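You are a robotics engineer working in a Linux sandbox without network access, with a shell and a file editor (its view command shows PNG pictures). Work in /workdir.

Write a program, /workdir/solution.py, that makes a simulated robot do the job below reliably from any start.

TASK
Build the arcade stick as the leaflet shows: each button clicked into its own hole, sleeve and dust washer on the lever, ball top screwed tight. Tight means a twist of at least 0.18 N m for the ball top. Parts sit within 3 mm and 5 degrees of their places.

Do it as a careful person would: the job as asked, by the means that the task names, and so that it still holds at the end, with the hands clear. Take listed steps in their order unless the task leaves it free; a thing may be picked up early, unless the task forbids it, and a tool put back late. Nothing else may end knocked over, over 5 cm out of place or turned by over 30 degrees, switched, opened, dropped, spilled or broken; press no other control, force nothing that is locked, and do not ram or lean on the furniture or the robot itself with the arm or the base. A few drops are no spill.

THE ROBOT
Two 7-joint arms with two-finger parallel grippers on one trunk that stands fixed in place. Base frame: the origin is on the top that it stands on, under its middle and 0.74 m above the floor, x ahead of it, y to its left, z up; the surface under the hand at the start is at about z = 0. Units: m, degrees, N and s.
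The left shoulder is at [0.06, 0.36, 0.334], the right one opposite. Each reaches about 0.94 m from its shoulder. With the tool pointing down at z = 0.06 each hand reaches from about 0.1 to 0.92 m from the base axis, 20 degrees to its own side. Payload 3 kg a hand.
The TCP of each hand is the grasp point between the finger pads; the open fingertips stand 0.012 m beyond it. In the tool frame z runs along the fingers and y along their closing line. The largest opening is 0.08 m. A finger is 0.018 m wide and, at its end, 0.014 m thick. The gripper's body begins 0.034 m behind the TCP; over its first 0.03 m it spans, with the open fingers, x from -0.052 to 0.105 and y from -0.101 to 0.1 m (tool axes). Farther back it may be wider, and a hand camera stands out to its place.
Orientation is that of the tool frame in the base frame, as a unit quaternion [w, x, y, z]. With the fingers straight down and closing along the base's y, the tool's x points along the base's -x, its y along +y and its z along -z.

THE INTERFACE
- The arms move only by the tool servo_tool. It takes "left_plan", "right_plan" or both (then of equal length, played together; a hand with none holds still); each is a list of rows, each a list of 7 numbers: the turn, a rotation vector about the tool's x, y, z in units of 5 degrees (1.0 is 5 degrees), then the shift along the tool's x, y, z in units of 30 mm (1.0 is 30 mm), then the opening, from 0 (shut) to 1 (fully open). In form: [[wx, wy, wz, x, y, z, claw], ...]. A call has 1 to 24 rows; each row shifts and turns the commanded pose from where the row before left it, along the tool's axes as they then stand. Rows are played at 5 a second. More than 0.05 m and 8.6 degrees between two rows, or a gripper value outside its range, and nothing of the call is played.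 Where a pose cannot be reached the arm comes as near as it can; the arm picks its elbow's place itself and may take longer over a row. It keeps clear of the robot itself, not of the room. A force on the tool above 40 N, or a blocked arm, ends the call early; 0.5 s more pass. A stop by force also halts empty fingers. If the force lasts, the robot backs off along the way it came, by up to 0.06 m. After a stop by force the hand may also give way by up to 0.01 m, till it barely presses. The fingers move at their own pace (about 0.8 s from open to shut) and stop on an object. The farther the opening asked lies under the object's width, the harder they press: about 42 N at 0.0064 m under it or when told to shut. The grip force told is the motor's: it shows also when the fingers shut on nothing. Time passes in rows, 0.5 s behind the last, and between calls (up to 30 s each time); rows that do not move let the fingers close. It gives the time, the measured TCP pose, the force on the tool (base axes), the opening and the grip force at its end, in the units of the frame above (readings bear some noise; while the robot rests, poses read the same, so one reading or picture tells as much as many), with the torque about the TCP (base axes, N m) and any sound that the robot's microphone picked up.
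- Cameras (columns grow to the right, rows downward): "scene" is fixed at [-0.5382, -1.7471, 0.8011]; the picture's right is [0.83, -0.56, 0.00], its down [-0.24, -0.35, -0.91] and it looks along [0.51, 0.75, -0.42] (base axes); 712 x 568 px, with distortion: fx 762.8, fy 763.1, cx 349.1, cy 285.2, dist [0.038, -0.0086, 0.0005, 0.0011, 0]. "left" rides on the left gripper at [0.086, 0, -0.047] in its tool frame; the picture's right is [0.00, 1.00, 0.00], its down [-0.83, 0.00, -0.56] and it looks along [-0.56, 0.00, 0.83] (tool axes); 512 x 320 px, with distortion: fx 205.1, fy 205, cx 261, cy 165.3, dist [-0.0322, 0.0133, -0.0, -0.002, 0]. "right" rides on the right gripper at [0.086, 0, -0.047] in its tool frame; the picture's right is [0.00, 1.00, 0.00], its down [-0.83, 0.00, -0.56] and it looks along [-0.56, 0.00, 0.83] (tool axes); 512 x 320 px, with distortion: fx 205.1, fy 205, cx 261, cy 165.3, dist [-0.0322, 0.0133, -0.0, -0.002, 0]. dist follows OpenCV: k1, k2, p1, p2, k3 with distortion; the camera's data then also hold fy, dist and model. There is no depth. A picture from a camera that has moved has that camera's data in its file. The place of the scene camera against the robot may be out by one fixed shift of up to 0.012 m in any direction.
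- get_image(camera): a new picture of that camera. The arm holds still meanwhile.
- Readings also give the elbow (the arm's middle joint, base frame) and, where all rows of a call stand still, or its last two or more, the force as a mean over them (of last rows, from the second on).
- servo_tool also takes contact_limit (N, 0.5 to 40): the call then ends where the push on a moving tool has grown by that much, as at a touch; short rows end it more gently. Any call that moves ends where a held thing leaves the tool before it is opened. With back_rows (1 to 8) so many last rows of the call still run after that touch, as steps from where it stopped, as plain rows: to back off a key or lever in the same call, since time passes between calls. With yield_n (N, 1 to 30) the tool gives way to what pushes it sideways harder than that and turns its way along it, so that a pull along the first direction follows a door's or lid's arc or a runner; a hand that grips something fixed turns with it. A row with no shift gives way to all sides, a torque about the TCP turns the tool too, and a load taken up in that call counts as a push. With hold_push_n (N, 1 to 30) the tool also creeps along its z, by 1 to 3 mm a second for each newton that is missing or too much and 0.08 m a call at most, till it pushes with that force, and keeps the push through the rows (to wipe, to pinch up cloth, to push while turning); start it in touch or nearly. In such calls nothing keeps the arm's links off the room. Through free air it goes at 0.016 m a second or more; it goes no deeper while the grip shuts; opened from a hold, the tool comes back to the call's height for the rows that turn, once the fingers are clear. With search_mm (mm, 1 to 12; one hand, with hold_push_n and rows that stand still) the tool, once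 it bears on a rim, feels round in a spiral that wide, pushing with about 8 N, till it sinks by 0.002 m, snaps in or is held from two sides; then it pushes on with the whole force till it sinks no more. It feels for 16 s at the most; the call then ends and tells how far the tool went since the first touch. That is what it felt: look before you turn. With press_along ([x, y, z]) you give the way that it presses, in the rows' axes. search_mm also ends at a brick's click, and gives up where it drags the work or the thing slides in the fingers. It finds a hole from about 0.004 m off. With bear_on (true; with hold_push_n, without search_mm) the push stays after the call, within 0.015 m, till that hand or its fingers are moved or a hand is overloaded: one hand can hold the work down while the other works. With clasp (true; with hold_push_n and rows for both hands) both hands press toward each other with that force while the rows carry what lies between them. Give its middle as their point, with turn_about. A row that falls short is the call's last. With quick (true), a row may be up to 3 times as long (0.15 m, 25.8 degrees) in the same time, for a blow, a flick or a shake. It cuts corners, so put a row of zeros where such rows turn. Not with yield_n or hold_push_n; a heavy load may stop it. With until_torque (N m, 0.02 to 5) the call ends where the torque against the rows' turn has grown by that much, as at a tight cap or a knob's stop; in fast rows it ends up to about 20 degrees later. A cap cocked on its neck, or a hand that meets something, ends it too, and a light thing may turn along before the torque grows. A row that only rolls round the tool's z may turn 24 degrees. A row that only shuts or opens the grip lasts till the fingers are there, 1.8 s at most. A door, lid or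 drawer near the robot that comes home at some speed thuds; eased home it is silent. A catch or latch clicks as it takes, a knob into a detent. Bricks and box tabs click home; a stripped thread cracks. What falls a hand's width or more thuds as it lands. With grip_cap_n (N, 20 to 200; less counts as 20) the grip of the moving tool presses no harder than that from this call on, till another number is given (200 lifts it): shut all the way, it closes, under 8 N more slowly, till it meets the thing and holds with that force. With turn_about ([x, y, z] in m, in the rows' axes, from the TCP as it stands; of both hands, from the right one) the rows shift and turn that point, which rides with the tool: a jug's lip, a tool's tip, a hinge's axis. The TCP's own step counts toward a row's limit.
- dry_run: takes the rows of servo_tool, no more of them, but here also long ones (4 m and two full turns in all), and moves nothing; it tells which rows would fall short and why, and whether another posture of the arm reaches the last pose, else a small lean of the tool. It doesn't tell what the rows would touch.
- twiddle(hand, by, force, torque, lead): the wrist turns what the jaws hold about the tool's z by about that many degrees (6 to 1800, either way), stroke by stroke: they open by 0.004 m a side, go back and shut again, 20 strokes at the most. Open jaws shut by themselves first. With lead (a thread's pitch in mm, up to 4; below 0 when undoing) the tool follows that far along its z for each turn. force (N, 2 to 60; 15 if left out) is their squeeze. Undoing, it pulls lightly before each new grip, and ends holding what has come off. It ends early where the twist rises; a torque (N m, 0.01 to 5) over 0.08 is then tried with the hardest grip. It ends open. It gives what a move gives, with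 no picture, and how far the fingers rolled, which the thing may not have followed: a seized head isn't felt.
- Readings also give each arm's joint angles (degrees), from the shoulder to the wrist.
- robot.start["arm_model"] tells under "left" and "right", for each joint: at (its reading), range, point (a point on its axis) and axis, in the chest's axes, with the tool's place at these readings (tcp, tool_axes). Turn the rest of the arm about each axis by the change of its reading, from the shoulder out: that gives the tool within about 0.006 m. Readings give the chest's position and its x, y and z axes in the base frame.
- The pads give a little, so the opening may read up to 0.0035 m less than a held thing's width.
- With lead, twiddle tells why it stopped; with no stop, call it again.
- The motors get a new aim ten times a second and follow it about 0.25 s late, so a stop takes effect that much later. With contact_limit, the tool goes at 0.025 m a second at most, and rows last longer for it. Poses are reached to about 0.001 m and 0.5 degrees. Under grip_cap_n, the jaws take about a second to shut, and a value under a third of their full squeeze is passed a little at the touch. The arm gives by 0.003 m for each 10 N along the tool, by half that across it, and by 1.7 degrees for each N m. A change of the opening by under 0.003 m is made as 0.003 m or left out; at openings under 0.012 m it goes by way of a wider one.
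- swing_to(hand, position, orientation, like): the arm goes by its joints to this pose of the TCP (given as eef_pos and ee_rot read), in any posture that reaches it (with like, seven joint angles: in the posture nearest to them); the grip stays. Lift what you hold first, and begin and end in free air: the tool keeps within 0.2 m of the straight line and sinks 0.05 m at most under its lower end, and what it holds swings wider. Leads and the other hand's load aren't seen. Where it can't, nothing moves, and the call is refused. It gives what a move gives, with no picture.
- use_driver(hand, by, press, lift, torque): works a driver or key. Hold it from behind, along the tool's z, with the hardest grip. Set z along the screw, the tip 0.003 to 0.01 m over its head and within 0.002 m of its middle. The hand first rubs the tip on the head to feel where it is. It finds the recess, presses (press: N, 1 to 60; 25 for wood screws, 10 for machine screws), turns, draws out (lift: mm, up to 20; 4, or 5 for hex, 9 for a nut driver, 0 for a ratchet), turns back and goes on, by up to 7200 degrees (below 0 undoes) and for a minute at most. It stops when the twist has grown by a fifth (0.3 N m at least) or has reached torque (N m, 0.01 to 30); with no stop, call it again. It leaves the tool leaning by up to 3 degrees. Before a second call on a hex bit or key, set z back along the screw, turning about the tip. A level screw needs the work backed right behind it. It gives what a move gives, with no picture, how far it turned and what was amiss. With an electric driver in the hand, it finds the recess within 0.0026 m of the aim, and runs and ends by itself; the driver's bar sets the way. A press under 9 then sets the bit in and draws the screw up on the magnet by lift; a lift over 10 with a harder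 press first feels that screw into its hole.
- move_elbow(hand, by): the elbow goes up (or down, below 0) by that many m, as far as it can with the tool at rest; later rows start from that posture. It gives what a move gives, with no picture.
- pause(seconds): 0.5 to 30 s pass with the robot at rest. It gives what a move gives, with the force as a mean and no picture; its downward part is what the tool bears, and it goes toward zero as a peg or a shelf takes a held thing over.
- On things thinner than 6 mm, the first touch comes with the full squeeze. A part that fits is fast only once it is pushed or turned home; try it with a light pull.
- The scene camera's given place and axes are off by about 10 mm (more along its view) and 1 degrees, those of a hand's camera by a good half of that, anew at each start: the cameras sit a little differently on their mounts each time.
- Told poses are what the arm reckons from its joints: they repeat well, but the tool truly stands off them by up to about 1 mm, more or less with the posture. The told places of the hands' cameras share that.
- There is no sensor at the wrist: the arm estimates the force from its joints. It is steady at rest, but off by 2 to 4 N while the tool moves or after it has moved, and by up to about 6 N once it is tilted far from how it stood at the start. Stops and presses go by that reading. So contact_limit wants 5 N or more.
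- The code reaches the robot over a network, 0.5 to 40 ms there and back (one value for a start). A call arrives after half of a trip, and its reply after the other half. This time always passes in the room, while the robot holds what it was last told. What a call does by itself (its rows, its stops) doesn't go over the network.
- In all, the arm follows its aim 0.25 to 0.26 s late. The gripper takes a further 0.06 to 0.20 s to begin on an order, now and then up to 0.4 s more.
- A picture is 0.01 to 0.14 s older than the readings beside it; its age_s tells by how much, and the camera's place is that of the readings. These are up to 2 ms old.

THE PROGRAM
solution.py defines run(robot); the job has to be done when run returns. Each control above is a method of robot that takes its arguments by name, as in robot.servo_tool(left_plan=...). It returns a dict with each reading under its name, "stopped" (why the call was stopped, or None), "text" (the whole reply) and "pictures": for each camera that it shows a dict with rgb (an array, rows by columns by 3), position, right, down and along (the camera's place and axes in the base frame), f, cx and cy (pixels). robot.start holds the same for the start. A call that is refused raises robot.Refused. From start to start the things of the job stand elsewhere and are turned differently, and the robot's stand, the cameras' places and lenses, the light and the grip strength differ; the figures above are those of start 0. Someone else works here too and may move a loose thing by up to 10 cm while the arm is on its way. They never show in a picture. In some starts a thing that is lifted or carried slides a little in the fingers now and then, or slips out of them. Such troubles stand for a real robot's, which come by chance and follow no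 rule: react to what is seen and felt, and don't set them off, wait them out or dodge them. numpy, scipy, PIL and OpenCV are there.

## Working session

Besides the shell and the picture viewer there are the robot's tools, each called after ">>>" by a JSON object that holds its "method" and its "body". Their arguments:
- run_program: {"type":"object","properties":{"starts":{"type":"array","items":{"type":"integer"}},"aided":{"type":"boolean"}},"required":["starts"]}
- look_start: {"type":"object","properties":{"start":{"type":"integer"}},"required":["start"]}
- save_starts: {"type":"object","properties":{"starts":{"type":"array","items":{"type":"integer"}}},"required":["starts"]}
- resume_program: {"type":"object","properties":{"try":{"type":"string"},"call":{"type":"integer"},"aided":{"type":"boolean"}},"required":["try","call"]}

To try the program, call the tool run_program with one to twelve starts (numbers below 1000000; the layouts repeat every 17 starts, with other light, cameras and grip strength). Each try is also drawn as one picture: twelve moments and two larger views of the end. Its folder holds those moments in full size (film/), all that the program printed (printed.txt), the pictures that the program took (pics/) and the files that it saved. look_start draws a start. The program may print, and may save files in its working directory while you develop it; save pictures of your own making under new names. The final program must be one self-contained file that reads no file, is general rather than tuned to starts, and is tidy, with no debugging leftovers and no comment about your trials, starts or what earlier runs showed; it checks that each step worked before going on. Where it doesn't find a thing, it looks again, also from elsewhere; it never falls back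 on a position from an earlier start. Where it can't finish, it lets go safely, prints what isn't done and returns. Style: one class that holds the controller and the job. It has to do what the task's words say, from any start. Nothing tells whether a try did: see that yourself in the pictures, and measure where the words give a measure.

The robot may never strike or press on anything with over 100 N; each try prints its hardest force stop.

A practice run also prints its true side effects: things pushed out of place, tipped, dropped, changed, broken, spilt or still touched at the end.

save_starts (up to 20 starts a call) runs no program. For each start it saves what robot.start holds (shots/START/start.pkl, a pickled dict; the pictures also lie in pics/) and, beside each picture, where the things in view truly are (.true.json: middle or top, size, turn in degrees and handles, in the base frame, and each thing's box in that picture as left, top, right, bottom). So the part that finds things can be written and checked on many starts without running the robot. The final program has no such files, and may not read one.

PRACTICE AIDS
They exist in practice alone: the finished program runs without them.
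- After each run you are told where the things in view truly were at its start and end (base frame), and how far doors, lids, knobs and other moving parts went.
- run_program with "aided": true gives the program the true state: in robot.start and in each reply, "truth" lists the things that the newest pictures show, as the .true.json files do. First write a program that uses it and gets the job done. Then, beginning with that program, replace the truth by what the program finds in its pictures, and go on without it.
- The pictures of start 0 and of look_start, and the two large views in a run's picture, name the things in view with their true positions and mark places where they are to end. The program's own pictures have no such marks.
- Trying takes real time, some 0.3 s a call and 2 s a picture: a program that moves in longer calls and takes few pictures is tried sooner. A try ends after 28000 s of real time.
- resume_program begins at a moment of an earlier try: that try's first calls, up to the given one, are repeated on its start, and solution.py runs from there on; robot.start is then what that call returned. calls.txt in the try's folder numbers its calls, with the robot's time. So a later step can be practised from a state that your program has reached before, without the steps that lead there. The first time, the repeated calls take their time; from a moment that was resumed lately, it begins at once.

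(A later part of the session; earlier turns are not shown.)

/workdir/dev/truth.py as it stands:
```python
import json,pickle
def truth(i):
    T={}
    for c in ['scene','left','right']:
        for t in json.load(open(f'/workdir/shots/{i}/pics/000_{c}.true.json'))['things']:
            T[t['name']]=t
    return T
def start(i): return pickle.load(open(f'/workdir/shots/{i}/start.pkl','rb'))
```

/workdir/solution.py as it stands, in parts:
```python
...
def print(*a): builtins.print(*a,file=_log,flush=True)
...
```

```bash
cd /workdir; grep -v -E -- '->|^pre|^shut' runs/008_start2/log.txt | sed "s/'size': [^]]*], //g; s/'name': //g; s/'//g" | cut -c1-420
```

```text
t=7.4 grip left 0 w 0.0132 f 36.6 pos [0.3538, 0.0239, 0.0278] F [-0.7, 0.4, 1.4]  
over [{shaft sleeve, centre: [0.379, -0.084, 0.107], yaw: -176.0, tilt: 0, foot_top_z: [0.092, 0.122]}]
   [0.3794, -0.0843, 0.1162] [0.4, -0.2, 0.4] 0.0132  
   [0.379, -0.0842, 0.1126] [-0.3, -0.9, -0.2] 0.0132  
   [0.3794, -0.0836, 0.1084] [-0.2, -1.5, 0.2] 0.0132  
   [0.3793, -0.0838, 0.1044] [0.8, 0.0, 0.5] 0.0132  
   [0.3794, -0.0835, 0.1007] [1.4, -0.9, -0.1] 0.0131  
   [0.3792, -0.084, 0.0968] [0.5, 0.1, -0.7] 0.0131  
   [0.3794, -0.084, 0.0922] [0.2, 0.4, -0.8] 0.0131  
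   [0.3794, -0.0837, 0.0886] [0.1, -0.5, -0.1] 0.0131  
   [0.3794, -0.084, 0.0852] [0.0, -1.2, -0.7] 0.0131  
   [0.3792, -0.0836, 0.0811] [-0.7, -1.0, -0.4] 0.0131  
   [0.3797, -0.084, 0.0799] [-1.4, 0.2, 6.5] 0.0131  
on [{shaft sleeve, centre: [0.38, -0.084, 0.067], yaw: -164.0, tilt: 0, foot_top_z: [0.052, 0.082]}]
t=24.4 grip left 0.4 w 0.0321 f 0.0 pos [0.3796, -0.0839, 0.0798] F [-0.1, -1.1, -0.6]  
rel [{shaft sleeve, centre: [0.38, -0.084, 0.067], yaw: -164.0, tilt: 0, foot_top_z: [0.052, 0.082]}]
t=34.0 grip left 0 w 0.0369 f 37.2 pos [0.2814, 0.0863, 0.0271] F [-0.6, -0.4, -0.1]  
over [{dust washer, centre: [0.379, -0.084, 0.093], yaw: 75.0, tilt: 1, foot_top_z: [0.092, 0.095]}]
   [0.379, -0.0836, 0.0955] [0.3, 0.6, 1.6] 0.0354  
   [0.3788, -0.0837, 0.092] [0.6, 0.4, 0.6] 0.0354  
   [0.3788, -0.0834, 0.0891] [1.5, 0.1, 0.1] 0.0354  
   [0.3787, -0.0842, 0.0876] [1.7, 1.5, 2.1] 0.0354  
   [0.3786, -0.0834, 0.0829] [1.2, 0.9, 0.0] 0.0357  
   [0.379, -0.0839, 0.0828] [0.7, 1.5, 5.0] 0.0357  
   [0.3786, -0.0834, 0.0772] [-0.1, 1.3, 0.9] 0.0357  
   [0.3785, -0.0834, 0.075] [-0.1, 1.2, 1.2] 0.0357  
   [0.3786, -0.0833, 0.0708] [-0.9, 0.4, 0.9] 0.0357  
   [0.379, -0.0839, 0.0683] [-1.5, 0.2, 1.4] 0.0357  
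   [0.3789, -0.084, 0.0653] [-1.4, 0.1, 2.0] 0.0357  
on [{dust washer, centre: [0.38, -0.084, 0.061], yaw: 55.0, tilt: 19, foot_top_z: [0.054, 0.069]}]
t=52.6 grip left 0.7 w 0.0557 f 0.0 pos [0.3789, -0.084, 0.0652] F [-1.3, 0.3, 1.9]  
rel [{dust washer, centre: [0.38, -0.084, 0.053], yaw: 53.0, tilt: 0, foot_top_z: [0.052, 0.054]}]
t=61.9 grip left 0 w 0.0335 f 37.4 pos [0.2343, 0.1677, 0.0203] F [-0.9, 0.5, 0.6]  
over [{ball top, centre: [0.378, -0.084, 0.11], yaw: 137.0, tilt: 0, foot_top_z: [0.093, 0.126]}]
   [0.3785, -0.0842, 0.1116] [0.6, 0.0, 0.0] 0.0335  
   [0.3786, -0.0844, 0.1096] [0.4, 0.1, -0.6] 0.0335  
   [0.3784, -0.0843, 0.1083] [0.8, 0.5, -0.2] 0.0335  
   [0.3785, -0.0843, 0.1062] [0.7, 0.5, -0.5] 0.0335  
   [0.3784, -0.0843, 0.1051] [0.9, 0.3, 0.0] 0.0335  
   [0.3785, -0.0844, 0.1028] [0.4, -1.3, 0.9] 0.0335  
   [0.3782, -0.0843, 0.1021] [0.4, -1.4, 2.1] 0.0335  
   [0.3783, -0.0845, 0.102] [-0.5, -0.7, 6.9] 0.0335  
on [{ball top, centre: [0.378, -0.084, 0.099], yaw: 137.0, tilt: 0, foot_top_z: [0.082, 0.116]}]
search 75.1 [0.3783, -0.0845, 0.102] 0.0335 [-0.1, -1.0, 4.3] [0.2, 0.01, 0.22] [-60.7, -49.2, 114.2, 123.1, 61.2, 51.9, -29.3] None 
s [{ball top, centre: [0.378, -0.084, 0.099], yaw: 137.0, tilt: 0, foot_top_z: [0.082, 0.116]}]
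turn 77.8 [0.3778, -0.0846, 0.102] 0.0335 [0.7, -0.8, 3.0] [0.13, 0.04, -0.02] [-82.5, -29.0, 138.5, 126.5, 33.4, 35.3, -193.8] None 
t [{ball top, centre: [0.379, -0.085, 0.099], yaw: -43.0, tilt: 0, foot_top_z: [0.082, 0.116]}]
pull 79.1 [0.3786, -0.0843, 0.1056] 0.0335 [-1.4, 0.8, -0.8] [-0.06, -0.15, 0.15] [-82.1, -28.6, 138.0, 126.6, 33.1, 35.6, -193.3] None 
p [{ball top, centre: [0.379, -0.085, 0.102], yaw: -43.0, tilt: 0, foot_top_z: [0.085, 0.119]}]
back 80.2 [0.3779, -0.0844, 0.1023] 0.0335 [-1.2, -0.5, -0.5] [0.24, 0.05, 0.11] [-82.4, -29.1, 138.4, 126.5, 33.5, 35.4, -193.5] None 
p [{ball top, centre: [0.379, -0.085, 0.099], yaw: -43.0, tilt: 0, foot_top_z: [0.082, 0.116]}]
70.62234544754028 147.8 [0.3775, -0.0848, 0.1023] [0.002, 0.927, -0.376, 0.001] 0.0524 [-0.1, -0.4, 0.0] None {fingers rolled: 910.0, strokes: 6}
tw [{ball top, centre: [0.378, -0.084, 0.099], yaw: 125.0, tilt: 0, foot_top_z: [0.082, 0.116]}]
68.91724514961243 216.6 [0.3775, -0.0853, 0.1015] [0.0, 0.887, -0.463, 0.002] 0.0512 [0.6, -0.4, 0.8] None {fingers rolled: 911.0, strokes: 6}
tw [{ball top, centre: [0.377, -0.087, 0.099], yaw: -68.0, tilt: 0, foot_top_z: [0.082, 0.116]}]
38.474703550338745 261.7 [0.378, -0.0857, 0.098] [0.005, 0.467, 0.884, -0.001] 0.0 [-1.0, 0.0, -0.1] the grip shut on nothing {fingers rolled: 360.0, strokes: 3}
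tw [{ball top, centre: [0.455, -0.294, 0.017], yaw: 21.0, tilt: 112, foot_top_z: [-0.009, 0.042]}]
end [{arcade stick case, centre: [0.35, -0.147, 0.044], yaw: -87.0, tilt: 0, foot_top_z: [0.0, 0.088]}, {shaft sleeve, centre: [0.367, -0.087, 0.067], yaw: -13.0, tilt: 0, foot_top_z: [0.052, 0.082]}, {dust washer, centre: [0.367, -0.087, 0.053], yaw: 52.0, tilt: 0, foot_top_z: [0.052, 0.054]}, {orange arcade button, centre: [0.167, -0.045, 0.017], yaw: -52.0, tilt: 0, foot_top_z: [0.0, 0.033]}, {pink arcade button, 
real 305.8282127380371
```

```bash
cd /workdir
mkdir -p src && cat > src/0_head.py <<'E'
"""Builds the arcade stick: six buttons, then sleeve, dust washer and ball top.

Lengths are in m and angles in degrees. A pose is a 4 x 4 matrix in the base frame; the z axis
of a part's pose is its axis of symmetry and points to the end that is up in the finished stick.
"""
from itertools import product
from types import SimpleNamespace

import cv2
import numpy as np
from scipy.optimize import least_squares
from scipy.spatial.transform import Rotation

HANDS = ("left", "right")
OTHER = {"left": "right", "right": "left"}
UP = np.array([0.0, 0.0, 1.0])

# The arm: (a, d, cos alpha, sin alpha) of each link, and how readings become joint angles.
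LINKS = ((0, 0, 1, 0), (0, 0, 0, -1), (0, 0.316, 0, 1), (0.0825, 0, 0, 1),
         (-0.0825, 0.384, 0, -1), (0, 0, 0, 1), (0.088, 0, 0, 1))
WRIST_TO_TCP = 0.207
JOINT_SIGN = {"left": np.array([-1, 1, -1, -1, -1, -1, -1]),
              "right": np.array([1, 1, 1, -1, 1, -1, 1])}
JOINT_ZERO = np.array([0, 0, 0, 0, 0, 180, 180])
SEEDS = np.array([[0, 10, 0, 125, 0, 45, 0], [25, 15, -15, 165, 135, 5, 0],
                  [-25, 15, 15, 165, -135, 5, 0], [-70, -30, 70, 165, 60, 40, 0],
                  [70, -30, -70, 165, -60, 40, 0]], float)
PARKED = np.array([-35, -25, 0, 125, 0, 80, -35], float)
OPENING = 0.08
LENS = np.array([0.086, 0.0, -0.047])
LENS_TILT = 34.2

# Balls that cover the robot: (link, x, y, z, radius), or (x, y, z, radius) in the tool frame.
ARM_BALLS = np.array([
    (0, 0, 0, -.11, .058), (0, 0, 0, -.17, .058), (0, 0, -.03, 0, .058), (0, 0, -.075, 0, .058),
    (0, 0, -.035, -.06, .055), (1, 0, 0, .03, .058), (1, 0, 0, .075, .058),
    (1, 0, -.06, .035, .055), (1, 0, -.12, 0, .058), (1, 0, -.17, 0, .058),
    (2, 0, 0, -.1, .06), (2, .01, .01, -.06, .055), (2, .045, .03, -.03, .055),
    (2, .08, .06, 0, .055), (2, .08, .02, 0, .055), (3, 0, 0, .02, .055), (3, 0, 0, .06, .055),
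    (3, -.04, .03, .03, .055), (3, -.08, .095, 0, .06), (3, -.08, .06, 0, .055),
    (4, 0, 0, -.22, .06), (4, 0, .04, -.17, .05), (4, 0, .075, -.13, .035),
    (4, 0, .085, -.09, .035), (4, 0, .09, -.05, .035), (4, 0, .04, 0, .052),
    (4, 0, .08, 0, .052), (5, 0, 0, 0, .052), (5, .044, 0, 0, .05), (5, .088, -.01, 0, .05),
    (5, .088, .035, 0, .052), (6, 0, 0, .07, .048)])
COLUMN, FOREARM = slice(0, 10), slice(23, None)
HAND_BALLS = np.array(
    [(x, y, -.045, .011) for x in (-.011, .011) for y in np.linspace(-.094, .094, 16)]
    + [(0, y, -.078, .029) for y in np.linspace(-.078, .078, 7)]
    + [(0, y, -.125, .034) for y in (-.07, -.035, .035, .07)]
    + [(-.042, y, z, .014) for y in (-.009, .009) for z in (-.056, -.075)]
    + [(.094, 0, -.064, .026), (.06, 0, -.083, .012)])
FINGER_BALLS = np.array(
    [(x, y, .0075, .005) for x in (-.0045, .0045) for y in (.0045, .0115)]
    + [(0, .008, -.002, .01), (0, .015, -.016, .011), (0, .017, -.028, .012)])

# An obstacle is an upright prism: x, y, turn, half depth, half width, corner radius, height,
# and the lean of its front face. These are the arms' feet and the mast between them.
STAND = [row for y in (-0.36, 0.36) for row in (
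    (0.06, y, 0, 0, 0, 0.073, 0.06, 0), (0.06, y, 0, 0, 0, 0.062, 0.14, 0),
    (-0.005, y, 0, 0.06, 0.05, 0.03, 0.115, 0), (-0.005, y, 0, 0.07, 0.075, 0.02, 0.016, 0))
] + [(-0.03, 0, 0, 0, 0, 0.056, 0.09, 0), (-0.05, 0, 0, 0.085, 0.025, 0.012, 0.118, 0),
     (-0.2, 0, 180, 0.2, 0, 0.028, 1.3, 12)]
FARTHEST = 0.72

# The case, in its own frame.
PANEL = 0.0524
LEVER = (-0.078, 0.008)
LEVER_TOP = 0.088
HOLES = {"pink": (0.093, 0.031), "teal": (0.052, 0.034), "yellow": (0.012, 0.020),
         "blue": (0.087, -0.011), "orange": (0.046, -0.008), "white": (0.006, -0.022)}
RINGS = np.array([(*LEVER, 0.0297)] + [(*hole, 0.0181) for hole in HOLES.values()])

E
cat > src/1_util.py <<'E'

def pose(place=(0, 0, 0), yaw=0.0, pitch=0.0, roll=0.0):
    matrix = np.eye(4)
    matrix[:3, :3] = Rotation.from_euler("ZYX", (yaw, pitch, roll), degrees=True).as_matrix()
    matrix[:3, 3] = place
    return matrix


def hand_pose(place, yaw=0.0, tilt=0.0):
    """The tool pointing down; a positive tilt raises the camera's side."""
    return pose(place, yaw, 180 + tilt)


def shifted(matrix, by):
    moved = np.array(matrix)
    moved[..., :3, 3] += by
    return moved


def carry(matrix, points):
    return np.asarray(points) @ np.swapaxes(matrix[..., :3, :3], -1, -2) + (
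        matrix[:3, 3] if matrix.ndim == 2 else matrix[..., None, :3, 3])


def length(vectors):
    return np.linalg.norm(vectors, axis=-1)


def unit(vectors):
    return vectors / np.maximum(length(vectors), 1e-12)[..., None]


def circle(count):
    angles = np.linspace(0, 2 * np.pi, count, endpoint=False)
    return np.stack([np.cos(angles), np.sin(angles), 0 * angles], -1)


def lattice(xs, ys, z):
    x, y = np.meshgrid(xs, ys, indexing="ij")
    return np.stack([x, y, np.full_like(x, z)], -1)


def blur(image, sigma):
    return cv2.GaussianBlur(np.asarray(image, np.float32), (0, 0), sigma)


def sample(image, pixels):
    pixels = np.clip(pixels, -9999, 9999).astype(np.float32)
    return cv2.remap(image, pixels, None, cv2.INTER_LINEAR, borderMode=cv2.BORDER_REPLICATE)


def prism_distance(points, prisms):
    """The distance of each point from each prism, below 0 inside."""
    x, y, turn, depth, width, radius, height, lean = np.asarray(prisms, np.float32).T
    points = np.asarray(points, np.float32)
    dx, dy, z = points[..., 0, None] - x, points[..., 1, None] - y, points[..., 2, None]
    cos, sin = np.cos(np.radians(turn)), np.sin(np.radians(turn))
    ahead = dx * cos + dy * sin
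    a, b = np.abs(ahead) - depth, np.abs(dy * cos - dx * sin) - width
    side = np.where((a > 0) & (b > 0), np.sqrt(a * a + b * b), np.maximum(a, b)) - radius
    over = z - height
    body = np.where((side > 0) & (over > 0), np.sqrt(side * side + over * over),
                    np.maximum(side, over))
    face = z * np.sin(np.radians(lean)) - (ahead + depth + radius) * np.cos(np.radians(lean))
    return np.maximum(body, face)

E
cat > src/2_arm.py <<'E'

class ArcadeStickBuilder:
    """The controller and the job."""

    def __init__(self, robot):
        self.robot = robot
        self.readings = dict(robot.start)
        model = robot.start["arm_model"]
        self.limits = {hand: np.array(model[hand]["range"]).T for hand in HANDS}
        self.shoulder = {hand: np.add(model[hand]["point"][0], robot.start["chest position"])
                         for hand in HANDS}
        self.opening = {hand: OPENING for hand in HANDS}
        self.load = {hand: np.zeros((0, 4)) for hand in HANDS}
        self.mount = {hand: np.zeros(6) for hand in HANDS}
        self.calibrated = set()
        self.random = np.random.default_rng(0)
        self.sounds = []
        self.case = None
        self.parts = {}
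        self.done = []
        self.scenery = [(0.6, 0, 0, 0.25, 2, 0, 0.28, 30), (0.6, 0, 0, 0.45, 2, 0, 0.1, 0)]

    # Kinematics and clearance

    def tool(self, hand):
        matrix = pose(self.readings[f"{hand}_eef_pos"])
        turn = Rotation.from_quat(self.readings[f"{hand}_ee_rot"], scalar_first=True)
        matrix[:3, :3] = turn.as_matrix()
        return matrix

    def joints(self, hand):
        return np.array(self.readings[f"{hand}_joint angles"])

    def width(self, hand):
        return self.readings[f"{hand}_gripper_width"]

    def force(self, hand):
        return np.array(self.readings[f"{hand}_ft_force"])

    def frames(self, hand, joints):
        """The poses of the seven links and of the tool, for any array of postures."""
        angles = np.radians(joints * JOINT_SIGN[hand] + JOINT_ZERO)
        cos, sin, one = np.cos(angles), np.sin(angles), np.ones_like(angles)
        a, d, ca, sa = np.array(LINKS).T
        steps = np.stack([cos, -sin, 0 * one, a * one,
                          sin * ca, cos * ca, -sa * one, -d * sa * one,
                          sin * sa, cos * sa, ca * one, d * ca * one,
                          0 * one, 0 * one, 0 * one, one], -1).reshape(*angles.shape, 4, 4)
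        chain = [shifted(steps[..., 0, :, :], self.shoulder[hand])]
        for link in range(1, 7):
            chain.append(chain[-1] @ steps[..., link, :, :])
        chain.append(shifted(chain[-1], WRIST_TO_TCP * chain[-1][..., :3, 2]))
        return np.stack(chain, -3)

    def strain(self, hand, joints):
        """Each joint's place in its range, from -1 to 1."""
        low, high = self.limits[hand]
        return (2 * joints - low - high) / (high - low)

    def solve(self, hand, goals, joints, rounds=8):
        """Leads each posture to its goal; returns the postures and which of them got there."""
        low, high = self.limits[hand] + [[3, 3, 3, 32, 3, 3, 4], [-3, -3, -3, -1.5, -3, -3, -4]]
        for left in range(rounds, -1, -1):
            frames = self.frames(hand, joints)
            tool, axes = frames[:, 7], frames[:, :7, :3, 2]
            turn = np.cross(tool[:, :3, :3], goals[:, :3, :3], axis=1).sum(2) / 2
            error = np.concatenate([goals[:, :3, 3] - tool[:, :3, 3], 0.25 * turn], 1)
            if not left:
                facing = (tool[:, :3, :3] * goals[:, :3, :3]).sum((1, 2)) > 2
                return joints, (length(error) < 4e-4) & facing
            error *= 0.12 / np.maximum(length(error), 0.12)[:, None]
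            levers = tool[:, None, :3, 3] - frames[:, :7, :3, 3]
            rates = np.concatenate([np.cross(axes, levers), 0.25 * axes], 2)
            freedom = np.clip(np.minimum(joints - low, high - joints) / 6, 0.02, 1)
            strain = self.strain(hand, joints)
            ease = -(left > 7) * (0.12 * strain * [0.3, 0.3, 1, 0, 1, 0, 0.3] + 0.2 * strain ** 9)
            spread = rates * freedom[..., None]
            gram = np.swapaxes(rates, 1, 2) @ spread + 2e-5 * np.eye(6)
            rest = error - np.einsum("nj,njk->nk", ease, rates)
            step = ease + (spread @ np.linalg.solve(gram, rest[..., None]))[..., 0]
            step *= 0.5 / np.maximum(np.abs(step).max(1), 0.5)[:, None]
            joints = np.clip(joints + np.degrees(step), low, high)

    def postures(self, hand, goals):
        """Postures of several kinds that reach the goals, and the index of the goal of each."""
        index = np.repeat(np.arange(len(goals)), len(SEEDS))
        goals, joints = goals[index], np.tile(SEEDS, (len(goals), 1))
        wrist = goals[:, :3, 3] - WRIST_TO_TCP * goals[:, :3, 2] - self.shoulder[hand]
        sign, (low, high) = JOINT_SIGN[hand][0], self.limits[hand]
        joints[:, 0] += sign * np.degrees(np.arctan2(wrist[:, 1], wrist[:, 0]))
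        rest = np.swapaxes(self.frames(hand, joints)[:, 7, :3, :3], 1, 2) @ goals[:, :3, :3]
        roll = np.degrees(np.arctan2(rest[:, 1, 0] - rest[:, 0, 1], rest[:, 0, 0] + rest[:, 1, 1]))
        middle = (low[6] + high[6]) / 2
        joints[:, 6] = (sign * roll - middle + 180) % 360 - 180 + middle
        useful = (length(wrist) < 0.36) | ((joints[:, 4] == 0) & (length(wrist) < 0.81))
        joints, reached = self.solve(hand, goals[useful], joints[useful], rounds=28)
        return joints[reached], index[useful][reached]

    def balls(self, hand, joints, width, load):
        frames = self.frames(hand, joints)
        finger = FINGER_BALLS + [0, width / 2, 0, 0]
        on_tool = np.concatenate([HAND_BALLS, finger, finger * [1, -1, 1, 1], load])
        links = frames[:, ARM_BALLS[:, 0].astype(int)]
        arm = np.einsum("nbij,bj->nbi", links[..., :3, :3], ARM_BALLS[:, 1:4]) + links[..., :3, 3]
        centres = np.concatenate([arm, carry(frames[:, 7], on_tool[:, :3])], 1)
        return centres, np.concatenate([ARM_BALLS[:, 4], on_tool[:, 3]])

    def clearance(self, hand, joints, obstacles, width=None, load=None):
        """For each posture, the least gap between this arm and anything else or itself."""
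        def between(a, radii_a, b, radii_b):
            squares = ((a * a).sum(2)[..., None] + (b * b).sum(2)[:, None]
                       - 2 * a @ np.swapaxes(b, 1, 2))
            return (np.sqrt(np.abs(squares)) - radii_a[:, None] - radii_b).min((1, 2))

        other = OTHER[hand]
        centres, radii = self.balls(hand, joints, self.width(hand) if width is None else width,
                                    self.load[hand] if load is None else load)
        far = self.balls(other, self.joints(other)[None], self.width(other), self.load[other])
        moving, sizes = centres[:, COLUMN.stop:], radii[COLUMN.stop:]
        room = np.minimum(prism_distance(moving, STAND + obstacles).min(2), moving[..., 2])
        room = np.minimum(room, FARTHEST - moving[..., 0]) - sizes
        first_finger = len(ARM_BALLS) - COLUMN.stop + len(HAND_BALLS)
        room[:, first_finger:] *= 1 if width is None else 4
        return np.minimum.reduce([
            room.min(1), between(centres, radii, *far) - 0.01,
            between(centres[:, FOREARM], radii[FOREARM], centres[:, COLUMN], radii[COLUMN]) - 0.005])

    def rate(self, hand, ways, obstacles, width, load=None):
        """Rates ways, each a few poses in a row, by clearance and ease.

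        Returns each way's cost (infinite where it can't be gone) and the posture at its first pose.
        """
        ways = np.asarray(ways)
        load = np.zeros((0, 4)) if load is None else load
        costs, starts = np.full(len(ways), np.inf), np.zeros((len(ways), 7))
        joints, index = self.postures(hand, ways[:, 0])
        first, gap, strain = joints, np.full(len(index), np.inf), np.zeros(len(index))
        for step in range(ways.shape[1]):
            if not len(index):
                return costs, starts
            before = joints
            joints, good = self.solve(hand, ways[index, step], joints, rounds=6 if step else 0)
            gap = np.minimum(gap, self.clearance(hand, joints, obstacles, width, load))
            stretch = np.clip((60 - joints[:, 3]) / 20, 0, None)
            jump = np.abs(joints - before).max(1)
            strain = np.maximum(strain, (self.strain(hand, joints) ** 8).sum(1) + stretch
                                + (joints[:, 4] / 130) ** 2 + (jump / 30) ** 2)
            good &= (gap > 0.002) & (jump < 45)
            joints, index, first, gap, strain = (
                values[good] for values in (joints, index, first, gap, strain))
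        cost = strain + 6 * np.clip(1 - gap / 0.025, 0, 1) ** 2
        for k in np.argsort(-cost):
            costs[index[k]], starts[index[k]] = cost[k], first[k]
        return costs, starts

    def route(self, hand, goal):
        """Postures that lead to the goal by free, nearly straight swings, or None."""
        start, obstacles = self.joints(hand), self.obstacles()
        ends = np.array([start, goal])
        end_gaps = self.clearance(hand, ends, obstacles) - 0.003

        def free(a, b):
            share = np.linspace(0, 1, int(length(b - a) / 4) + 3)[:, None]
            path = a + share * (b - a)
            tips = self.frames(hand, path)[:, 7, :3, 3]
            if (length(tips - tips[0] - share * (tips[-1] - tips[0])).max() > 0.16
                    or tips[:, 2].min() < tips[[0, -1], 2].min() - 0.03):
                return False
            need = np.minimum((end_gaps + 4e-4 * length(path[:, None] - ends)).min(1), 0.03)
            return all((self.clearance(hand, path[k::4], obstacles) > need[k::4]).all()
                       for k in (2, 0, 1, 3) if k < len(path))

        if free(start, goal):
            return [goal]
        low, high = self.limits[hand]
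        trees = [[[start]], [[goal]]]
        for attempt in range(1200):
            side = attempt % 2
            branch = trees[side][self.random.integers(len(trees[side]))]
            if attempt % 4 < 2:
                rise = self.random.normal([0, 0, 0.08], [0.06, 0.06, 0.05])
                raised = shifted(self.frames(hand, branch[-1][None])[:, 7], rise)
                via = self.solve(hand, raised, branch[-1][None], rounds=6)[0][0]
            else:
                via = branch[-1] + self.random.normal(0, 25, 7) * self.random.random()
            via = via + (ends[1 - side] - via) * self.random.random(7) * self.random.random() * 0.6
            via = np.clip(via, low + 4, high - 4)
            if not free(branch[-1], via):
                continue
            trees[side].append(branch + [via])
            facing = min(trees[1 - side], key=lambda nodes: length(nodes[-1] - via))
            if free(via, facing[-1]):
                nodes = (branch + [via] + facing[::-1])[::1 - 2 * side]
                kept = [0]
                while kept[-1] < len(nodes) - 1:
                    kept.append(next(k for k in range(len(nodes) - 1, kept[-1], -1)
                                     if k == kept[-1] + 1 or free(nodes[kept[-1]], nodes[k])))
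                return [nodes[k] for k in kept[1:]]
        return None

E
cat > dev/reach.py <<'E'
import sys,time; sys.path.insert(0,'/workdir/dev')
from truth import *
exec(''.join(open(f'/workdir/src/{n}.py').read() for n in('0_head','1_util','2_arm')))
np.set_printoptions(suppress=True,precision=0,linewidth=200)
DY={0:-.3,1:-.1,3:-.3,10:-.3,11:-.3,13:-.3,16:-.2}
def world(i):
    T=truth(i); dy=DY.get(i,0); c=T['arcade stick case']; C=pose([*c['centre'][:2],0],c['yaw'])
    L=T.get('arcade stick leaflet',{'centre':[.59,c['centre'][1]],'yaw':-90})
    O={'case':(*c['centre'][:2],c['yaw'],.127,.072,.014,.054,0),'lever':(*carry(C,[*LEVER,0])[:2],0,0,0,.008,.089,0),
       'l':(*L['centre'][:2],L['yaw']+90,.0965,.21,.005,.27,30),'g':(.469,-.66+dy,0,.0965,.21,.005,.27,30),'s':(.51,.46+dy,0,.04,.28,.005,.07,0),'c':(.639,.46+dy,0,.075,.21,.005,.285,20)}
    P={n.split()[0]:t['centre'] for n,t in T.items() if any(k in n for k in('button','ball','washer','sleeve'))}
    for n,p in P.items(): O[n]=(*p[:2],0,0,0,.008 if n=='shaft' else .019,p[2]+(.004 if n=='dust' else .017),0)
    return C,O,P
if __name__=='__main__':
  for i in range(17):
    b=ArcadeStickBuilder(SimpleNamespace(start=start(i)))
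    for h in HANDS: b.readings[h+'_joint angles']=PARKED
    C,O,P=world(i); out=[]; t0=time.time()
    for n,p in P.items():
        z={'shaft':p[2]+.013,'dust':.027,'ball':p[2]+.004}.get(n,.031); cand=list(product(range(-180,180,15),(0,-12,12,-24,24,36,48)))
        ways=[]
        for yaw,t in cand:
            g=hand_pose([*p[:2],z],yaw,t); u=shifted(g,.015*UP); ways.append([shifted(u,-.035*g[:3,2]),u,g])
        best=[]
        for h in HANDS:
            c,q=b.rate(h,ways,[o for k,o in O.items() if k!=n],.03 if n=='shaft' else .05); c=c+np.array([abs(t)/24+.5*(t!=0) for y,t in cand]); k=c.argmin(); best.append((c[k],h,cand[k],q[k],np.isfinite(c).sum()))
        m=min(best,key=lambda x:x[0])
        if m[0]>1.5:
            b.obstacles=lambda:list(O.values()); t1=time.time(); r=b.route(m[1],m[3]) if np.isfinite(m[0]) else None
            print(i,n,p[:2],*[f'{h[0]} {c:.1f} {cd} n{k}' for c,h,cd,q,k in best],m[3],'route',r and len(r),round(time.time()-t1,1))
  print(time.time()-t0)
E
time python3 dev/reach.py
```

```text
0 shaft [0.184, -0.227] l inf (-180, 0) n0 r inf (-180, 0) n0 [0. 0. 0. 0. 0. 0. 0.] route None 0.0
0 dust [0.33, -0.227] l inf (-180, 0) n0 r inf (-180, 0) n0 [0. 0. 0. 0. 0. 0. 0.] route None 0.0
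0 orange [0.187, -0.538] l inf (-180, 0) n0 r inf (-180, 0) n0 [0. 0. 0. 0. 0. 0. 0.] route None 0.0
0 pink [0.199, -0.727] l inf (-180, 0) n0 r inf (-180, 0) n0 [0. 0. 0. 0. 0. 0. 0.] route None 0.0
0 white [0.105, -0.563] l inf (-180, 0) n0 r inf (-180, 0) n0 [0. 0. 0. 0. 0. 0. 0.] route None 0.0
0 teal [0.288, -0.709] l inf (-180, 0) n0 r inf (-180, 0) n0 [0. 0. 0. 0. 0. 0. 0.] route None 0.0
0 blue [0.17, -0.431] l inf (-180, 0) n0 r inf (-180, 0) n0 [0. 0. 0. 0. 0. 0. 0.] route None 0.0
0 yellow [0.205, -0.624] l inf (-180, 0) n0 r inf (-180, 0) n0 [0. 0. 0. 0. 0. 0. 0.] route None 0.0
0 ball [0.422, -0.226] l inf (-180, 0) n0 r inf (-180, 0) n0 [0. 0. 0. 0. 0. 0. 0.] route None 0.0
1 shaft [0.447, -0.222] l inf (-180, 0) n0 r inf (-180, 0) n0 [0. 0. 0. 0. 0. 0. 0.] route None 0.0
1 dust [0.349, -0.025] l inf (-180, 0) n0 r inf (-180, 0) n0 [0. 0. 0. 0. 0. 0. 0.] route None 0.0
1 orange [0.196, -0.423] l inf (-180, 0) n0 r inf (-180, 0) n0 [0. 0. 0. 0. 0. 0. 0.] route None 0.0
1 pink [0.243, -0.49] l inf (-180, 0) n0 r inf (-180, 0) n0 [0. 0. 0. 0. 0. 0. 0.] route None 0.0
1 teal [0.169, -0.211] l inf (-180, 0) n0 r inf (-180, 0) n0 [0. 0. 0. 0. 0. 0. 0.] route None 0.0
1 blue [0.152, -0.512] l inf (-180, 0) n0 r inf (-180, 0) n0 [0. 0. 0. 0. 0. 0. 0.] route None 0.0
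1 yellow [0.431, -0.47] l inf (-180, 0) n0 r inf (-180, 0) n0 [0. 0. 0. 0. 0. 0. 0.] route None 0.0
1 ball [0.181, -0.036] l inf (-180, 0) n0 r inf (-180, 0) n0 [0. 0. 0. 0. 0. 0. 0.] route None 0.0
2 shaft [0.354, 0.024] l inf (-180, 0) n0 r inf (-180, 0) n0 [0. 0. 0. 0. 0. 0. 0.] route None 0.0
2 dust [0.281, 0.086] l inf (-180, 0) n0 r inf (-180, 0) n0 [0. 0. 0. 0. 0. 0. 0.] route None 0.0
2 orange [0.167, -0.045] l inf (-180, 0) n0 r inf (-180, 0) n0 [0. 0. 0. 0. 0. 0. 0.] route None 0.0
2 pink [0.344, -0.341] l inf (-180, 0) n0 r inf (-180, 0) n0 [0. 0. 0. 0. 0. 0. 0.] route None 0.0
2 white [0.2, -0.241] l inf (-180, 0) n0 r inf (-180, 0) n0 [0. 0. 0. 0. 0. 0. 0.] route None 0.0
2 teal [0.215, -0.295] l inf (-180, 0) n0 r inf (-180, 0) n0 [0. 0. 0. 0. 0. 0. 0.] route None 0.0
2 blue [0.25, -0.409] l inf (-180, 0) n0 r inf (-180, 0) n0 [0. 0. 0. 0. 0. 0. 0.] route None 0.0
2 yellow [0.435, -0.336] l inf (-180, 0) n0 r inf (-180, 0) n0 [0. 0. 0. 0. 0. 0. 0.] route None 0.0
2 ball [0.234, 0.168] l inf (-180, 0) n0 r inf (-180, 0) n0 [0. 0. 0. 0. 0. 0. 0.] route None 0.0
3 shaft [0.197, -0.401] l inf (-180, 0) n0 r inf (-180, 0) n0 [0. 0. 0. 0. 0. 0. 0.] route None 0.0
3 dust [0.371, -0.25] l inf (-180, 0) n0 r inf (-180, 0) n0 [0. 0. 0. 0. 0. 0. 0.] route None 0.0
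3 orange [0.179, -0.722] l inf (-180, 0) n0 r inf (-180, 0) n0 [0. 0. 0. 0. 0. 0. 0.] route None 0.0
3 pink [0.203, -0.596] l inf (-180, 0) n0 r inf (-180, 0) n0 [0. 0. 0. 0. 0. 0. 0.] route None 0.0
3 white [0.208, -0.474] l inf (-180, 0) n0 r inf (-180, 0) n0 [0. 0. 0. 0. 0. 0. 0.] route None 0.0
3 teal [0.14, -0.632] l inf (-180, 0) n0 r inf (-180, 0) n0 [0. 0. 0. 0. 0. 0. 0.] route None 0.0
3 blue [0.277, -0.675] l inf (-180, 0) n0 r inf (-180, 0) n0 [0. 0. 0. 0. 0. 0. 0.] route None 0.0
3 yellow [0.42, -0.662] l inf (-180, 0) n0 r inf (-180, 0) n0 [0. 0. 0. 0. 0. 0. 0.] route None 0.0
3 ball [0.203, -0.24] l inf (-180, 0) n0 r inf (-180, 0) n0 [0. 0. 0. 0. 0. 0. 0.] route None 0.0
4 shaft [0.446, -0.096] l inf (-180, 0) n0 r inf (-180, 0) n0 [0. 0. 0. 0. 0. 0. 0.] route None 0.0
4 dust [0.268, 0.125] l inf (-180, 0) n0 r inf (-180, 0) n0 [0. 0. 0. 0. 0. 0. 0.] route None 0.0
4 orange [0.241, -0.341] l inf (-180, 0) n0 r inf (-180, 0) n0 [0. 0. 0. 0. 0. 0. 0.] route None 0.0
4 pink [0.106, -0.175] l inf (-180, 0) n0 r inf (-180, 0) n0 [0. 0. 0. 0. 0. 0. 0.] route None 0.0
4 white [0.469, -0.315] l inf (-180, 0) n0 r inf (-180, 0) n0 [0. 0. 0. 0. 0. 0. 0.] route None 0.0
4 teal [0.199, -0.24] l inf (-180, 0) n0 r inf (-180, 0) n0 [0. 0. 0. 0. 0. 0. 0.] route None 0.0
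4 blue [0.192, -0.179] l inf (-180, 0) n0 r inf (-180, 0) n0 [0. 0. 0. 0. 0. 0. 0.] route None 0.0
4 yellow [0.441, -0.383] l inf (-180, 0) n0 r inf (-180, 0) n0 [0. 0. 0. 0. 0. 0. 0.] route None 0.0
4 ball [0.156, 0.165] l inf (-180, 0) n0 r inf (-180, 0) n0 [0. 0. 0. 0. 0. 0. 0.] route None 0.0
5 shaft [0.391, 0.031] l inf (-180, 0) n0 r inf (-180, 0) n0 [0. 0. 0. 0. 0. 0. 0.] route None 0.0
5 dust [0.371, 0.118] l inf (-180, 0) n0 r inf (-180, 0) n0 [0. 0. 0. 0. 0. 0. 0.] route None 0.0
5 orange [0.427, -0.363] l inf (-180, 0) n0 r inf (-180, 0) n0 [0. 0. 0. 0. 0. 0. 0.] route None 0.0
5 pink [0.308, -0.347] l inf (-180, 0) n0 r inf (-180, 0) n0 [0. 0. 0. 0. 0. 0. 0.] route None 0.0
5 white [0.245, -0.351] l inf (-180, 0) n0 r inf (-180, 0) n0 [0. 0. 0. 0. 0. 0. 0.] route None 0.0
5 teal [0.41, -0.092] l inf (-180, 0) n0 r inf (-180, 0) n0 [0. 0. 0. 0. 0. 0. 0.] route None 0.0
5 blue [0.444, -0.251] l inf (-180, 0) n0 r inf (-180, 0) n0 [0. 0. 0. 0. 0. 0. 0.] route None 0.0
5 yellow [0.437, -0.153] l inf (-180, 0) n0 r inf (-180, 0) n0 [0. 0. 0. 0. 0. 0. 0.] route None 0.0
5 ball [0.205, 0.154] l inf (-180, 0) n0 r inf (-180, 0) n0 [0. 0. 0. 0. 0. 0. 0.] route None 0.0
6 shaft [0.204, -0.116] l inf (-180, 0) n0 r inf (-180, 0) n0 [0. 0. 0. 0. 0. 0. 0.] route None 0.0
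6 dust [0.289, 0.123] l inf (-180, 0) n0 r inf (-180, 0) n0 [0. 0. 0. 0. 0. 0. 0.] route None 0.0
6 orange [0.119, -0.141] l inf (-180, 0) n0 r inf (-180, 0) n0 [0. 0. 0. 0. 0. 0. 0.] route None 0.0
6 pink [0.25, -0.43] l inf (-180, 0) n0 r inf (-180, 0) n0 [0. 0. 0. 0. 0. 0. 0.] route None 0.0
6 white [0.194, -0.171] l inf (-180, 0) n0 r inf (-180, 0) n0 [0. 0. 0. 0. 0. 0. 0.] route None 0.0
6 teal [0.261, -0.331] l inf (-180, 0) n0 r inf (-180, 0) n0 [0. 0. 0. 0. 0. 0. 0.] route None 0.0
6 blue [0.371, -0.324] l inf (-180, 0) n0 r inf (-180, 0) n0 [0. 0. 0. 0. 0. 0. 0.] route None 0.0
6 yellow [0.392, -0.389] l inf (-180, 0) n0 r inf (-180, 0) n0 [0. 0. 0. 0. 0. 0. 0.] route None 0.0
6 ball [0.519, 0.081] l inf (-180, 0) n0 r inf (-180, 0) n0 [0. 0. 0. 0. 0. 0. 0.] route None 0.0
7 shaft [0.083, -0.042] l inf (-180, 0) n0 r inf (-180, 0) n0 [0. 0. 0. 0. 0. 0. 0.] route None 0.0
7 dust [0.253, 0.115] l inf (-180, 0) n0 r inf (-180, 0) n0 [0. 0. 0. 0. 0. 0. 0.] route None 0.0
7 orange [0.212, -0.248] l inf (-180, 0) n0 r inf (-180, 0) n0 [0. 0. 0. 0. 0. 0. 0.] route None 0.0
7 pink [0.313, -0.33] l inf (-180, 0) n0 r inf (-180, 0) n0 [0. 0. 0. 0. 0. 0. 0.] route None 0.0
7 white [0.184, -0.039] l inf (-180, 0) n0 r inf (-180, 0) n0 [0. 0. 0. 0. 0. 0. 0.] route None 0.0
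7 teal [0.37, -0.393] l inf (-180, 0) n0 r inf (-180, 0) n0 [0. 0. 0. 0. 0. 0. 0.] route None 0.0
7 blue [0.149, -0.166] l inf (-180, 0) n0 r inf (-180, 0) n0 [0. 0. 0. 0. 0. 0. 0.] route None 0.0
7 yellow [0.576, -0.38] l inf (-180, 0) n0 r inf (-180, 0) n0 [0. 0. 0. 0. 0. 0. 0.] route None 0.0
7 ball [0.4, 0.137] l inf (-180, 0) n0 r inf (-180, 0) n0 [0. 0. 0. 0. 0. 0. 0.] route None 0.0
8 shaft [0.156, 0.097] l inf (-180, 0) n0 r inf (-180, 0) n0 [0. 0. 0. 0. 0. 0. 0.] route None 0.0
8 dust [0.33, 0.085] l inf (-180, 0) n0 r inf (-180, 0) n0 [0. 0. 0. 0. 0. 0. 0.] route None 0.0
8 orange [0.138, -0.193] l inf (-180, 0) n0 r inf (-180, 0) n0 [0. 0. 0. 0. 0. 0. 0.] route None 0.0
8 pink [0.411, -0.408] l inf (-180, 0) n0 r inf (-180, 0) n0 [0. 0. 0. 0. 0. 0. 0.] route None 0.0
8 white [0.198, -0.31] l inf (-180, 0) n0 r inf (-180, 0) n0 [0. 0. 0. 0. 0. 0. 0.] route None 0.0
8 teal [0.203, -0.103] l inf (-180, 0) n0 r inf (-180, 0) n0 [0. 0. 0. 0. 0. 0. 0.] route None 0.0
8 blue [0.26, -0.297] l inf (-180, 0) n0 r inf (-180, 0) n0 [0. 0. 0. 0. 0. 0. 0.] route None 0.0
8 yellow [0.284, -0.388] l inf (-180, 0) n0 r inf (-180, 0) n0 [0. 0. 0. 0. 0. 0. 0.] route None 0.0
8 ball [0.363, 0.166] l inf (-180, 0) n0 r inf (-180, 0) n0 [0. 0. 0. 0. 0. 0. 0.] route None 0.0
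9 shaft [0.288, 0.077] l inf (-180, 0) n0 r inf (-180, 0) n0 [0. 0. 0. 0. 0. 0. 0.] route None 0.0
9 dust [0.33, 0.085] l inf (-180, 0) n0 r inf (-180, 0) n0 [0. 0. 0. 0. 0. 0. 0.] route None 0.0
9 orange [0.198, -0.354] l inf (-180, 0) n0 r inf (-180, 0) n0 [0. 0. 0. 0. 0. 0. 0.] route None 0.0
9 pink [0.29, -0.388] l inf (-180, 0) n0 r inf (-180, 0) n0 [0. 0. 0. 0. 0. 0. 0.] route None 0.0
9 white [0.371, -0.338] l inf (-180, 0) n0 r inf (-180, 0) n0 [0. 0. 0. 0. 0. 0. 0.] route None 0.0
9 teal [0.275, -0.322] l inf (-180, 0) n0 r inf (-180, 0) n0 [0. 0. 0. 0. 0. 0. 0.] route None 0.0
9 blue [0.463, -0.254] l inf (-180, 0) n0 r inf (-180, 0) n0 [0. 0. 0. 0. 0. 0. 0.] route None 0.0
9 yellow [0.517, -0.337] l inf (-180, 0) n0 r inf (-180, 0) n0 [0. 0. 0. 0. 0. 0. 0.] route None 0.0
9 ball [0.333, 0.163] l inf (-180, 0) n0 r inf (-180, 0) n0 [0. 0. 0. 0. 0. 0. 0.] route None 0.0
10 shaft [0.568, -0.221] l inf (-180, 0) n0 r inf (-180, 0) n0 [0. 0. 0. 0. 0. 0. 0.] route None 0.0
10 dust [0.33, -0.215] l inf (-180, 0) n0 r inf (-180, 0) n0 [0. 0. 0. 0. 0. 0. 0.] route None 0.0
10 orange [0.247, -0.511] l inf (-180, 0) n0 r inf (-180, 0) n0 [0. 0. 0. 0. 0. 0. 0.] route None 0.0
10 pink [0.252, -0.591] l inf (-180, 0) n0 r inf (-180, 0) n0 [0. 0. 0. 0. 0. 0. 0.] route None 0.0
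10 white [0.18, -0.509] l inf (-180, 0) n0 r inf (-180, 0) n0 [0. 0. 0. 0. 0. 0. 0.] route None 0.0
10 teal [0.094, -0.561] l inf (-180, 0) n0 r inf (-180, 0) n0 [0. 0. 0. 0. 0. 0. 0.] route None 0.0
10 blue [0.359, -0.632] l inf (-180, 0) n0 r inf (-180, 0) n0 [0. 0. 0. 0. 0. 0. 0.] route None 0.0
10 yellow [0.128, -0.664] l inf (-180, 0) n0 r inf (-180, 0) n0 [0. 0. 0. 0. 0. 0. 0.] route None 0.0
11 shaft [0.37, -0.21] l inf (-180, 0) n0 r inf (-180, 0) n0 [0. 0. 0. 0. 0. 0. 0.] route None 0.0
11 dust [0.322, -0.226] l inf (-180, 0) n0 r inf (-180, 0) n0 [0. 0. 0. 0. 0. 0. 0.] route None 0.0
11 orange [0.162, -0.416] l inf (-180, 0) n0 r inf (-180, 0) n0 [0. 0. 0. 0. 0. 0. 0.] route None 0.0
11 pink [0.416, -0.652] l inf (-180, 0) n0 r inf (-180, 0) n0 [0. 0. 0. 0. 0. 0. 0.] route None 0.0
11 white [0.281, -0.623] l inf (-180, 0) n0 r inf (-180, 0) n0 [0. 0. 0. 0. 0. 0. 0.] route None 0.0
11 teal [0.089, -0.703] l inf (-180, 0) n0 r inf (-180, 0) n0 [0. 0. 0. 0. 0. 0. 0.] route None 0.0
11 blue [0.227, -0.526] l inf (-180, 0) n0 r inf (-180, 0) n0 [0. 0. 0. 0. 0. 0. 0.] route None 0.0
11 yellow [0.232, -0.69] l inf (-180, 0) n0 r inf (-180, 0) n0 [0. 0. 0. 0. 0. 0. 0.] route None 0.0
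11 ball [0.191, -0.26] l inf (-180, 0) n0 r inf (-180, 0) n0 [0. 0. 0. 0. 0. 0. 0.] route None 0.0
12 shaft [0.221, -0.11] l inf (-180, 0) n0 r inf (-180, 0) n0 [0. 0. 0. 0. 0. 0. 0.] route None 0.0
12 dust [0.302, 0.106] l inf (-180, 0) n0 r inf (-180, 0) n0 [0. 0. 0. 0. 0. 0. 0.] route None 0.0
12 orange [0.532, -0.352] l inf (-180, 0) n0 r inf (-180, 0) n0 [0. 0. 0. 0. 0. 0. 0.] route None 0.0
12 pink [0.277, -0.345] l inf (-180, 0) n0 r inf (-180, 0) n0 [0. 0. 0. 0. 0. 0. 0.] route None 0.0
12 white [0.459, -0.374] l inf (-180, 0) n0 r inf (-180, 0) n0 [0. 0. 0. 0. 0. 0. 0.] route None 0.0
12 teal [0.153, -0.184] l inf (-180, 0) n0 r inf (-180, 0) n0 [0. 0. 0. 0. 0. 0. 0.] route None 0.0
12 blue [0.09, -0.163] l inf (-180, 0) n0 r inf (-180, 0) n0 [0. 0. 0. 0. 0. 0. 0.] route None 0.0
12 yellow [0.269, -0.414] l inf (-180, 0) n0 r inf (-180, 0) n0 [0. 0. 0. 0. 0. 0. 0.] route None 0.0
12 ball [0.439, 0.144] l inf (-180, 0) n0 r inf (-180, 0) n0 [0. 0. 0. 0. 0. 0. 0.] route None 0.0
13 shaft [0.189, -0.479] l inf (-180, 0) n0 r inf (-180, 0) n0 [0. 0. 0. 0. 0. 0. 0.] route None 0.0
13 dust [0.308, -0.203] l inf (-180, 0) n0 r inf (-180, 0) n0 [0. 0. 0. 0. 0. 0. 0.] route None 0.0
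13 orange [0.3, -0.616] l inf (-180, 0) n0 r inf (-180, 0) n0 [0. 0. 0. 0. 0. 0. 0.] route None 0.0
13 pink [0.1, -0.719] l inf (-180, 0) n0 r inf (-180, 0) n0 [0. 0. 0. 0. 0. 0. 0.] route None 0.0
13 white [0.411, -0.617] l inf (-180, 0) n0 r inf (-180, 0) n0 [0. 0. 0. 0. 0. 0. 0.] route None 0.0
13 teal [0.197, -0.622] l inf (-180, 0) n0 r inf (-180, 0) n0 [0. 0. 0. 0. 0. 0. 0.] route None 0.0
13 blue [0.293, -0.696] l inf (-180, 0) n0 r inf (-180, 0) n0 [0. 0. 0. 0. 0. 0. 0.] route None 0.0
13 yellow [0.356, -0.632] l inf (-180, 0) n0 r inf (-180, 0) n0 [0. 0. 0. 0. 0. 0. 0.] route None 0.0
13 ball [0.411, -0.131] l inf (-180, 0) n0 r inf (-180, 0) n0 [0. 0. 0. 0. 0. 0. 0.] route None 0.0
14 shaft [0.263, 0.17] l inf (-180, 0) n0 r inf (-180, 0) n0 [0. 0. 0. 0. 0. 0. 0.] route None 0.0
14 dust [0.35, 0.067] l inf (-180, 0) n0 r inf (-180, 0) n0 [0. 0. 0. 0. 0. 0. 0.] route None 0.0
14 orange [0.219, -0.314] l inf (-180, 0) n0 r inf (-180, 0) n0 [0. 0. 0. 0. 0. 0. 0.] route None 0.0
14 white [0.251, -0.45] l inf (-180, 0) n0 r inf (-180, 0) n0 [0. 0. 0. 0. 0. 0. 0.] route None 0.0
14 teal [0.448, -0.387] l inf (-180, 0) n0 r inf (-180, 0) n0 [0. 0. 0. 0. 0. 0. 0.] route None 0.0
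14 blue [0.329, -0.356] l inf (-180, 0) n0 r inf (-180, 0) n0 [0. 0. 0. 0. 0. 0. 0.] route None 0.0
14 yellow [0.209, -0.227] l inf (-180, 0) n0 r inf (-180, 0) n0 [0. 0. 0. 0. 0. 0. 0.] route None 0.0
15 shaft [0.101, -0.127] l inf (-180, 0) n0 r inf (-180, 0) n0 [0. 0. 0. 0. 0. 0. 0.] route None 0.0
15 dust [0.367, 0.119] l inf (-180, 0) n0 r inf (-180, 0) n0 [0. 0. 0. 0. 0. 0. 0.] route None 0.0
15 orange [0.266, -0.43] l inf (-180, 0) n0 r inf (-180, 0) n0 [0. 0. 0. 0. 0. 0. 0.] route None 0.0
15 pink [0.268, -0.298] l inf (-180, 0) n0 r inf (-180, 0) n0 [0. 0. 0. 0. 0. 0. 0.] route None 0.0
15 white [0.208, -0.316] l inf (-180, 0) n0 r inf (-180, 0) n0 [0. 0. 0. 0. 0. 0. 0.] route None 0.0
15 teal [0.556, -0.363] l inf (-180, 0) n0 r inf (-180, 0) n0 [0. 0. 0. 0. 0. 0. 0.] route None 0.0
15 blue [0.393, -0.311] l inf (-180, 0) n0 r inf (-180, 0) n0 [0. 0. 0. 0. 0. 0. 0.] route None 0.0
15 yellow [0.473, -0.383] l inf (-180, 0) n0 r inf (-180, 0) n0 [0. 0. 0. 0. 0. 0. 0.] route None 0.0
15 ball [0.276, 0.103] l inf (-180, 0) n0 r inf (-180, 0) n0 [0. 0. 0. 0. 0. 0. 0.] route None 0.0
16 shaft [0.136, -0.145] l inf (-180, 0) n0 r inf (-180, 0) n0 [0. 0. 0. 0. 0. 0. 0.] route None 0.0
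16 dust [0.33, -0.115] l inf (-180, 0) n0 r inf (-180, 0) n0 [0. 0. 0. 0. 0. 0. 0.] route None 0.0
16 orange [0.193, -0.361] l inf (-180, 0) n0 r inf (-180, 0) n0 [0. 0. 0. 0. 0. 0. 0.] route None 0.0
16 pink [0.176, -0.258] l inf (-180, 0) n0 r inf (-180, 0) n0 [0. 0. 0. 0. 0. 0. 0.] route None 0.0
16 white [0.246, -0.591] l inf (-180, 0) n0 r inf (-180, 0) n0 [0. 0. 0. 0. 0. 0. 0.] route None 0.0
16 teal [0.134, -0.628] l inf (-180, 0) n0 r inf (-180, 0) n0 [0. 0. 0. 0. 0. 0. 0.] route None 0.0
16 blue [0.388, -0.6] l inf (-180, 0) n0 r inf (-180, 0) n0 [0. 0. 0. 0. 0. 0. 0.] route None 0.0
16 yellow [0.354, -0.514] l inf (-180, 0) n0 r inf (-180, 0) n0 [0. 0. 0. 0. 0. 0. 0.] route None 0.0
16 ball [0.451, -0.154] l inf (-180, 0) n0 r inf (-180, 0) n0 [0. 0. 0. 0. 0. 0. 0.] route None 0.0
0.46237683296203613
real	0m8.530s
user	0m8.284s
sys	0m0.306s
```

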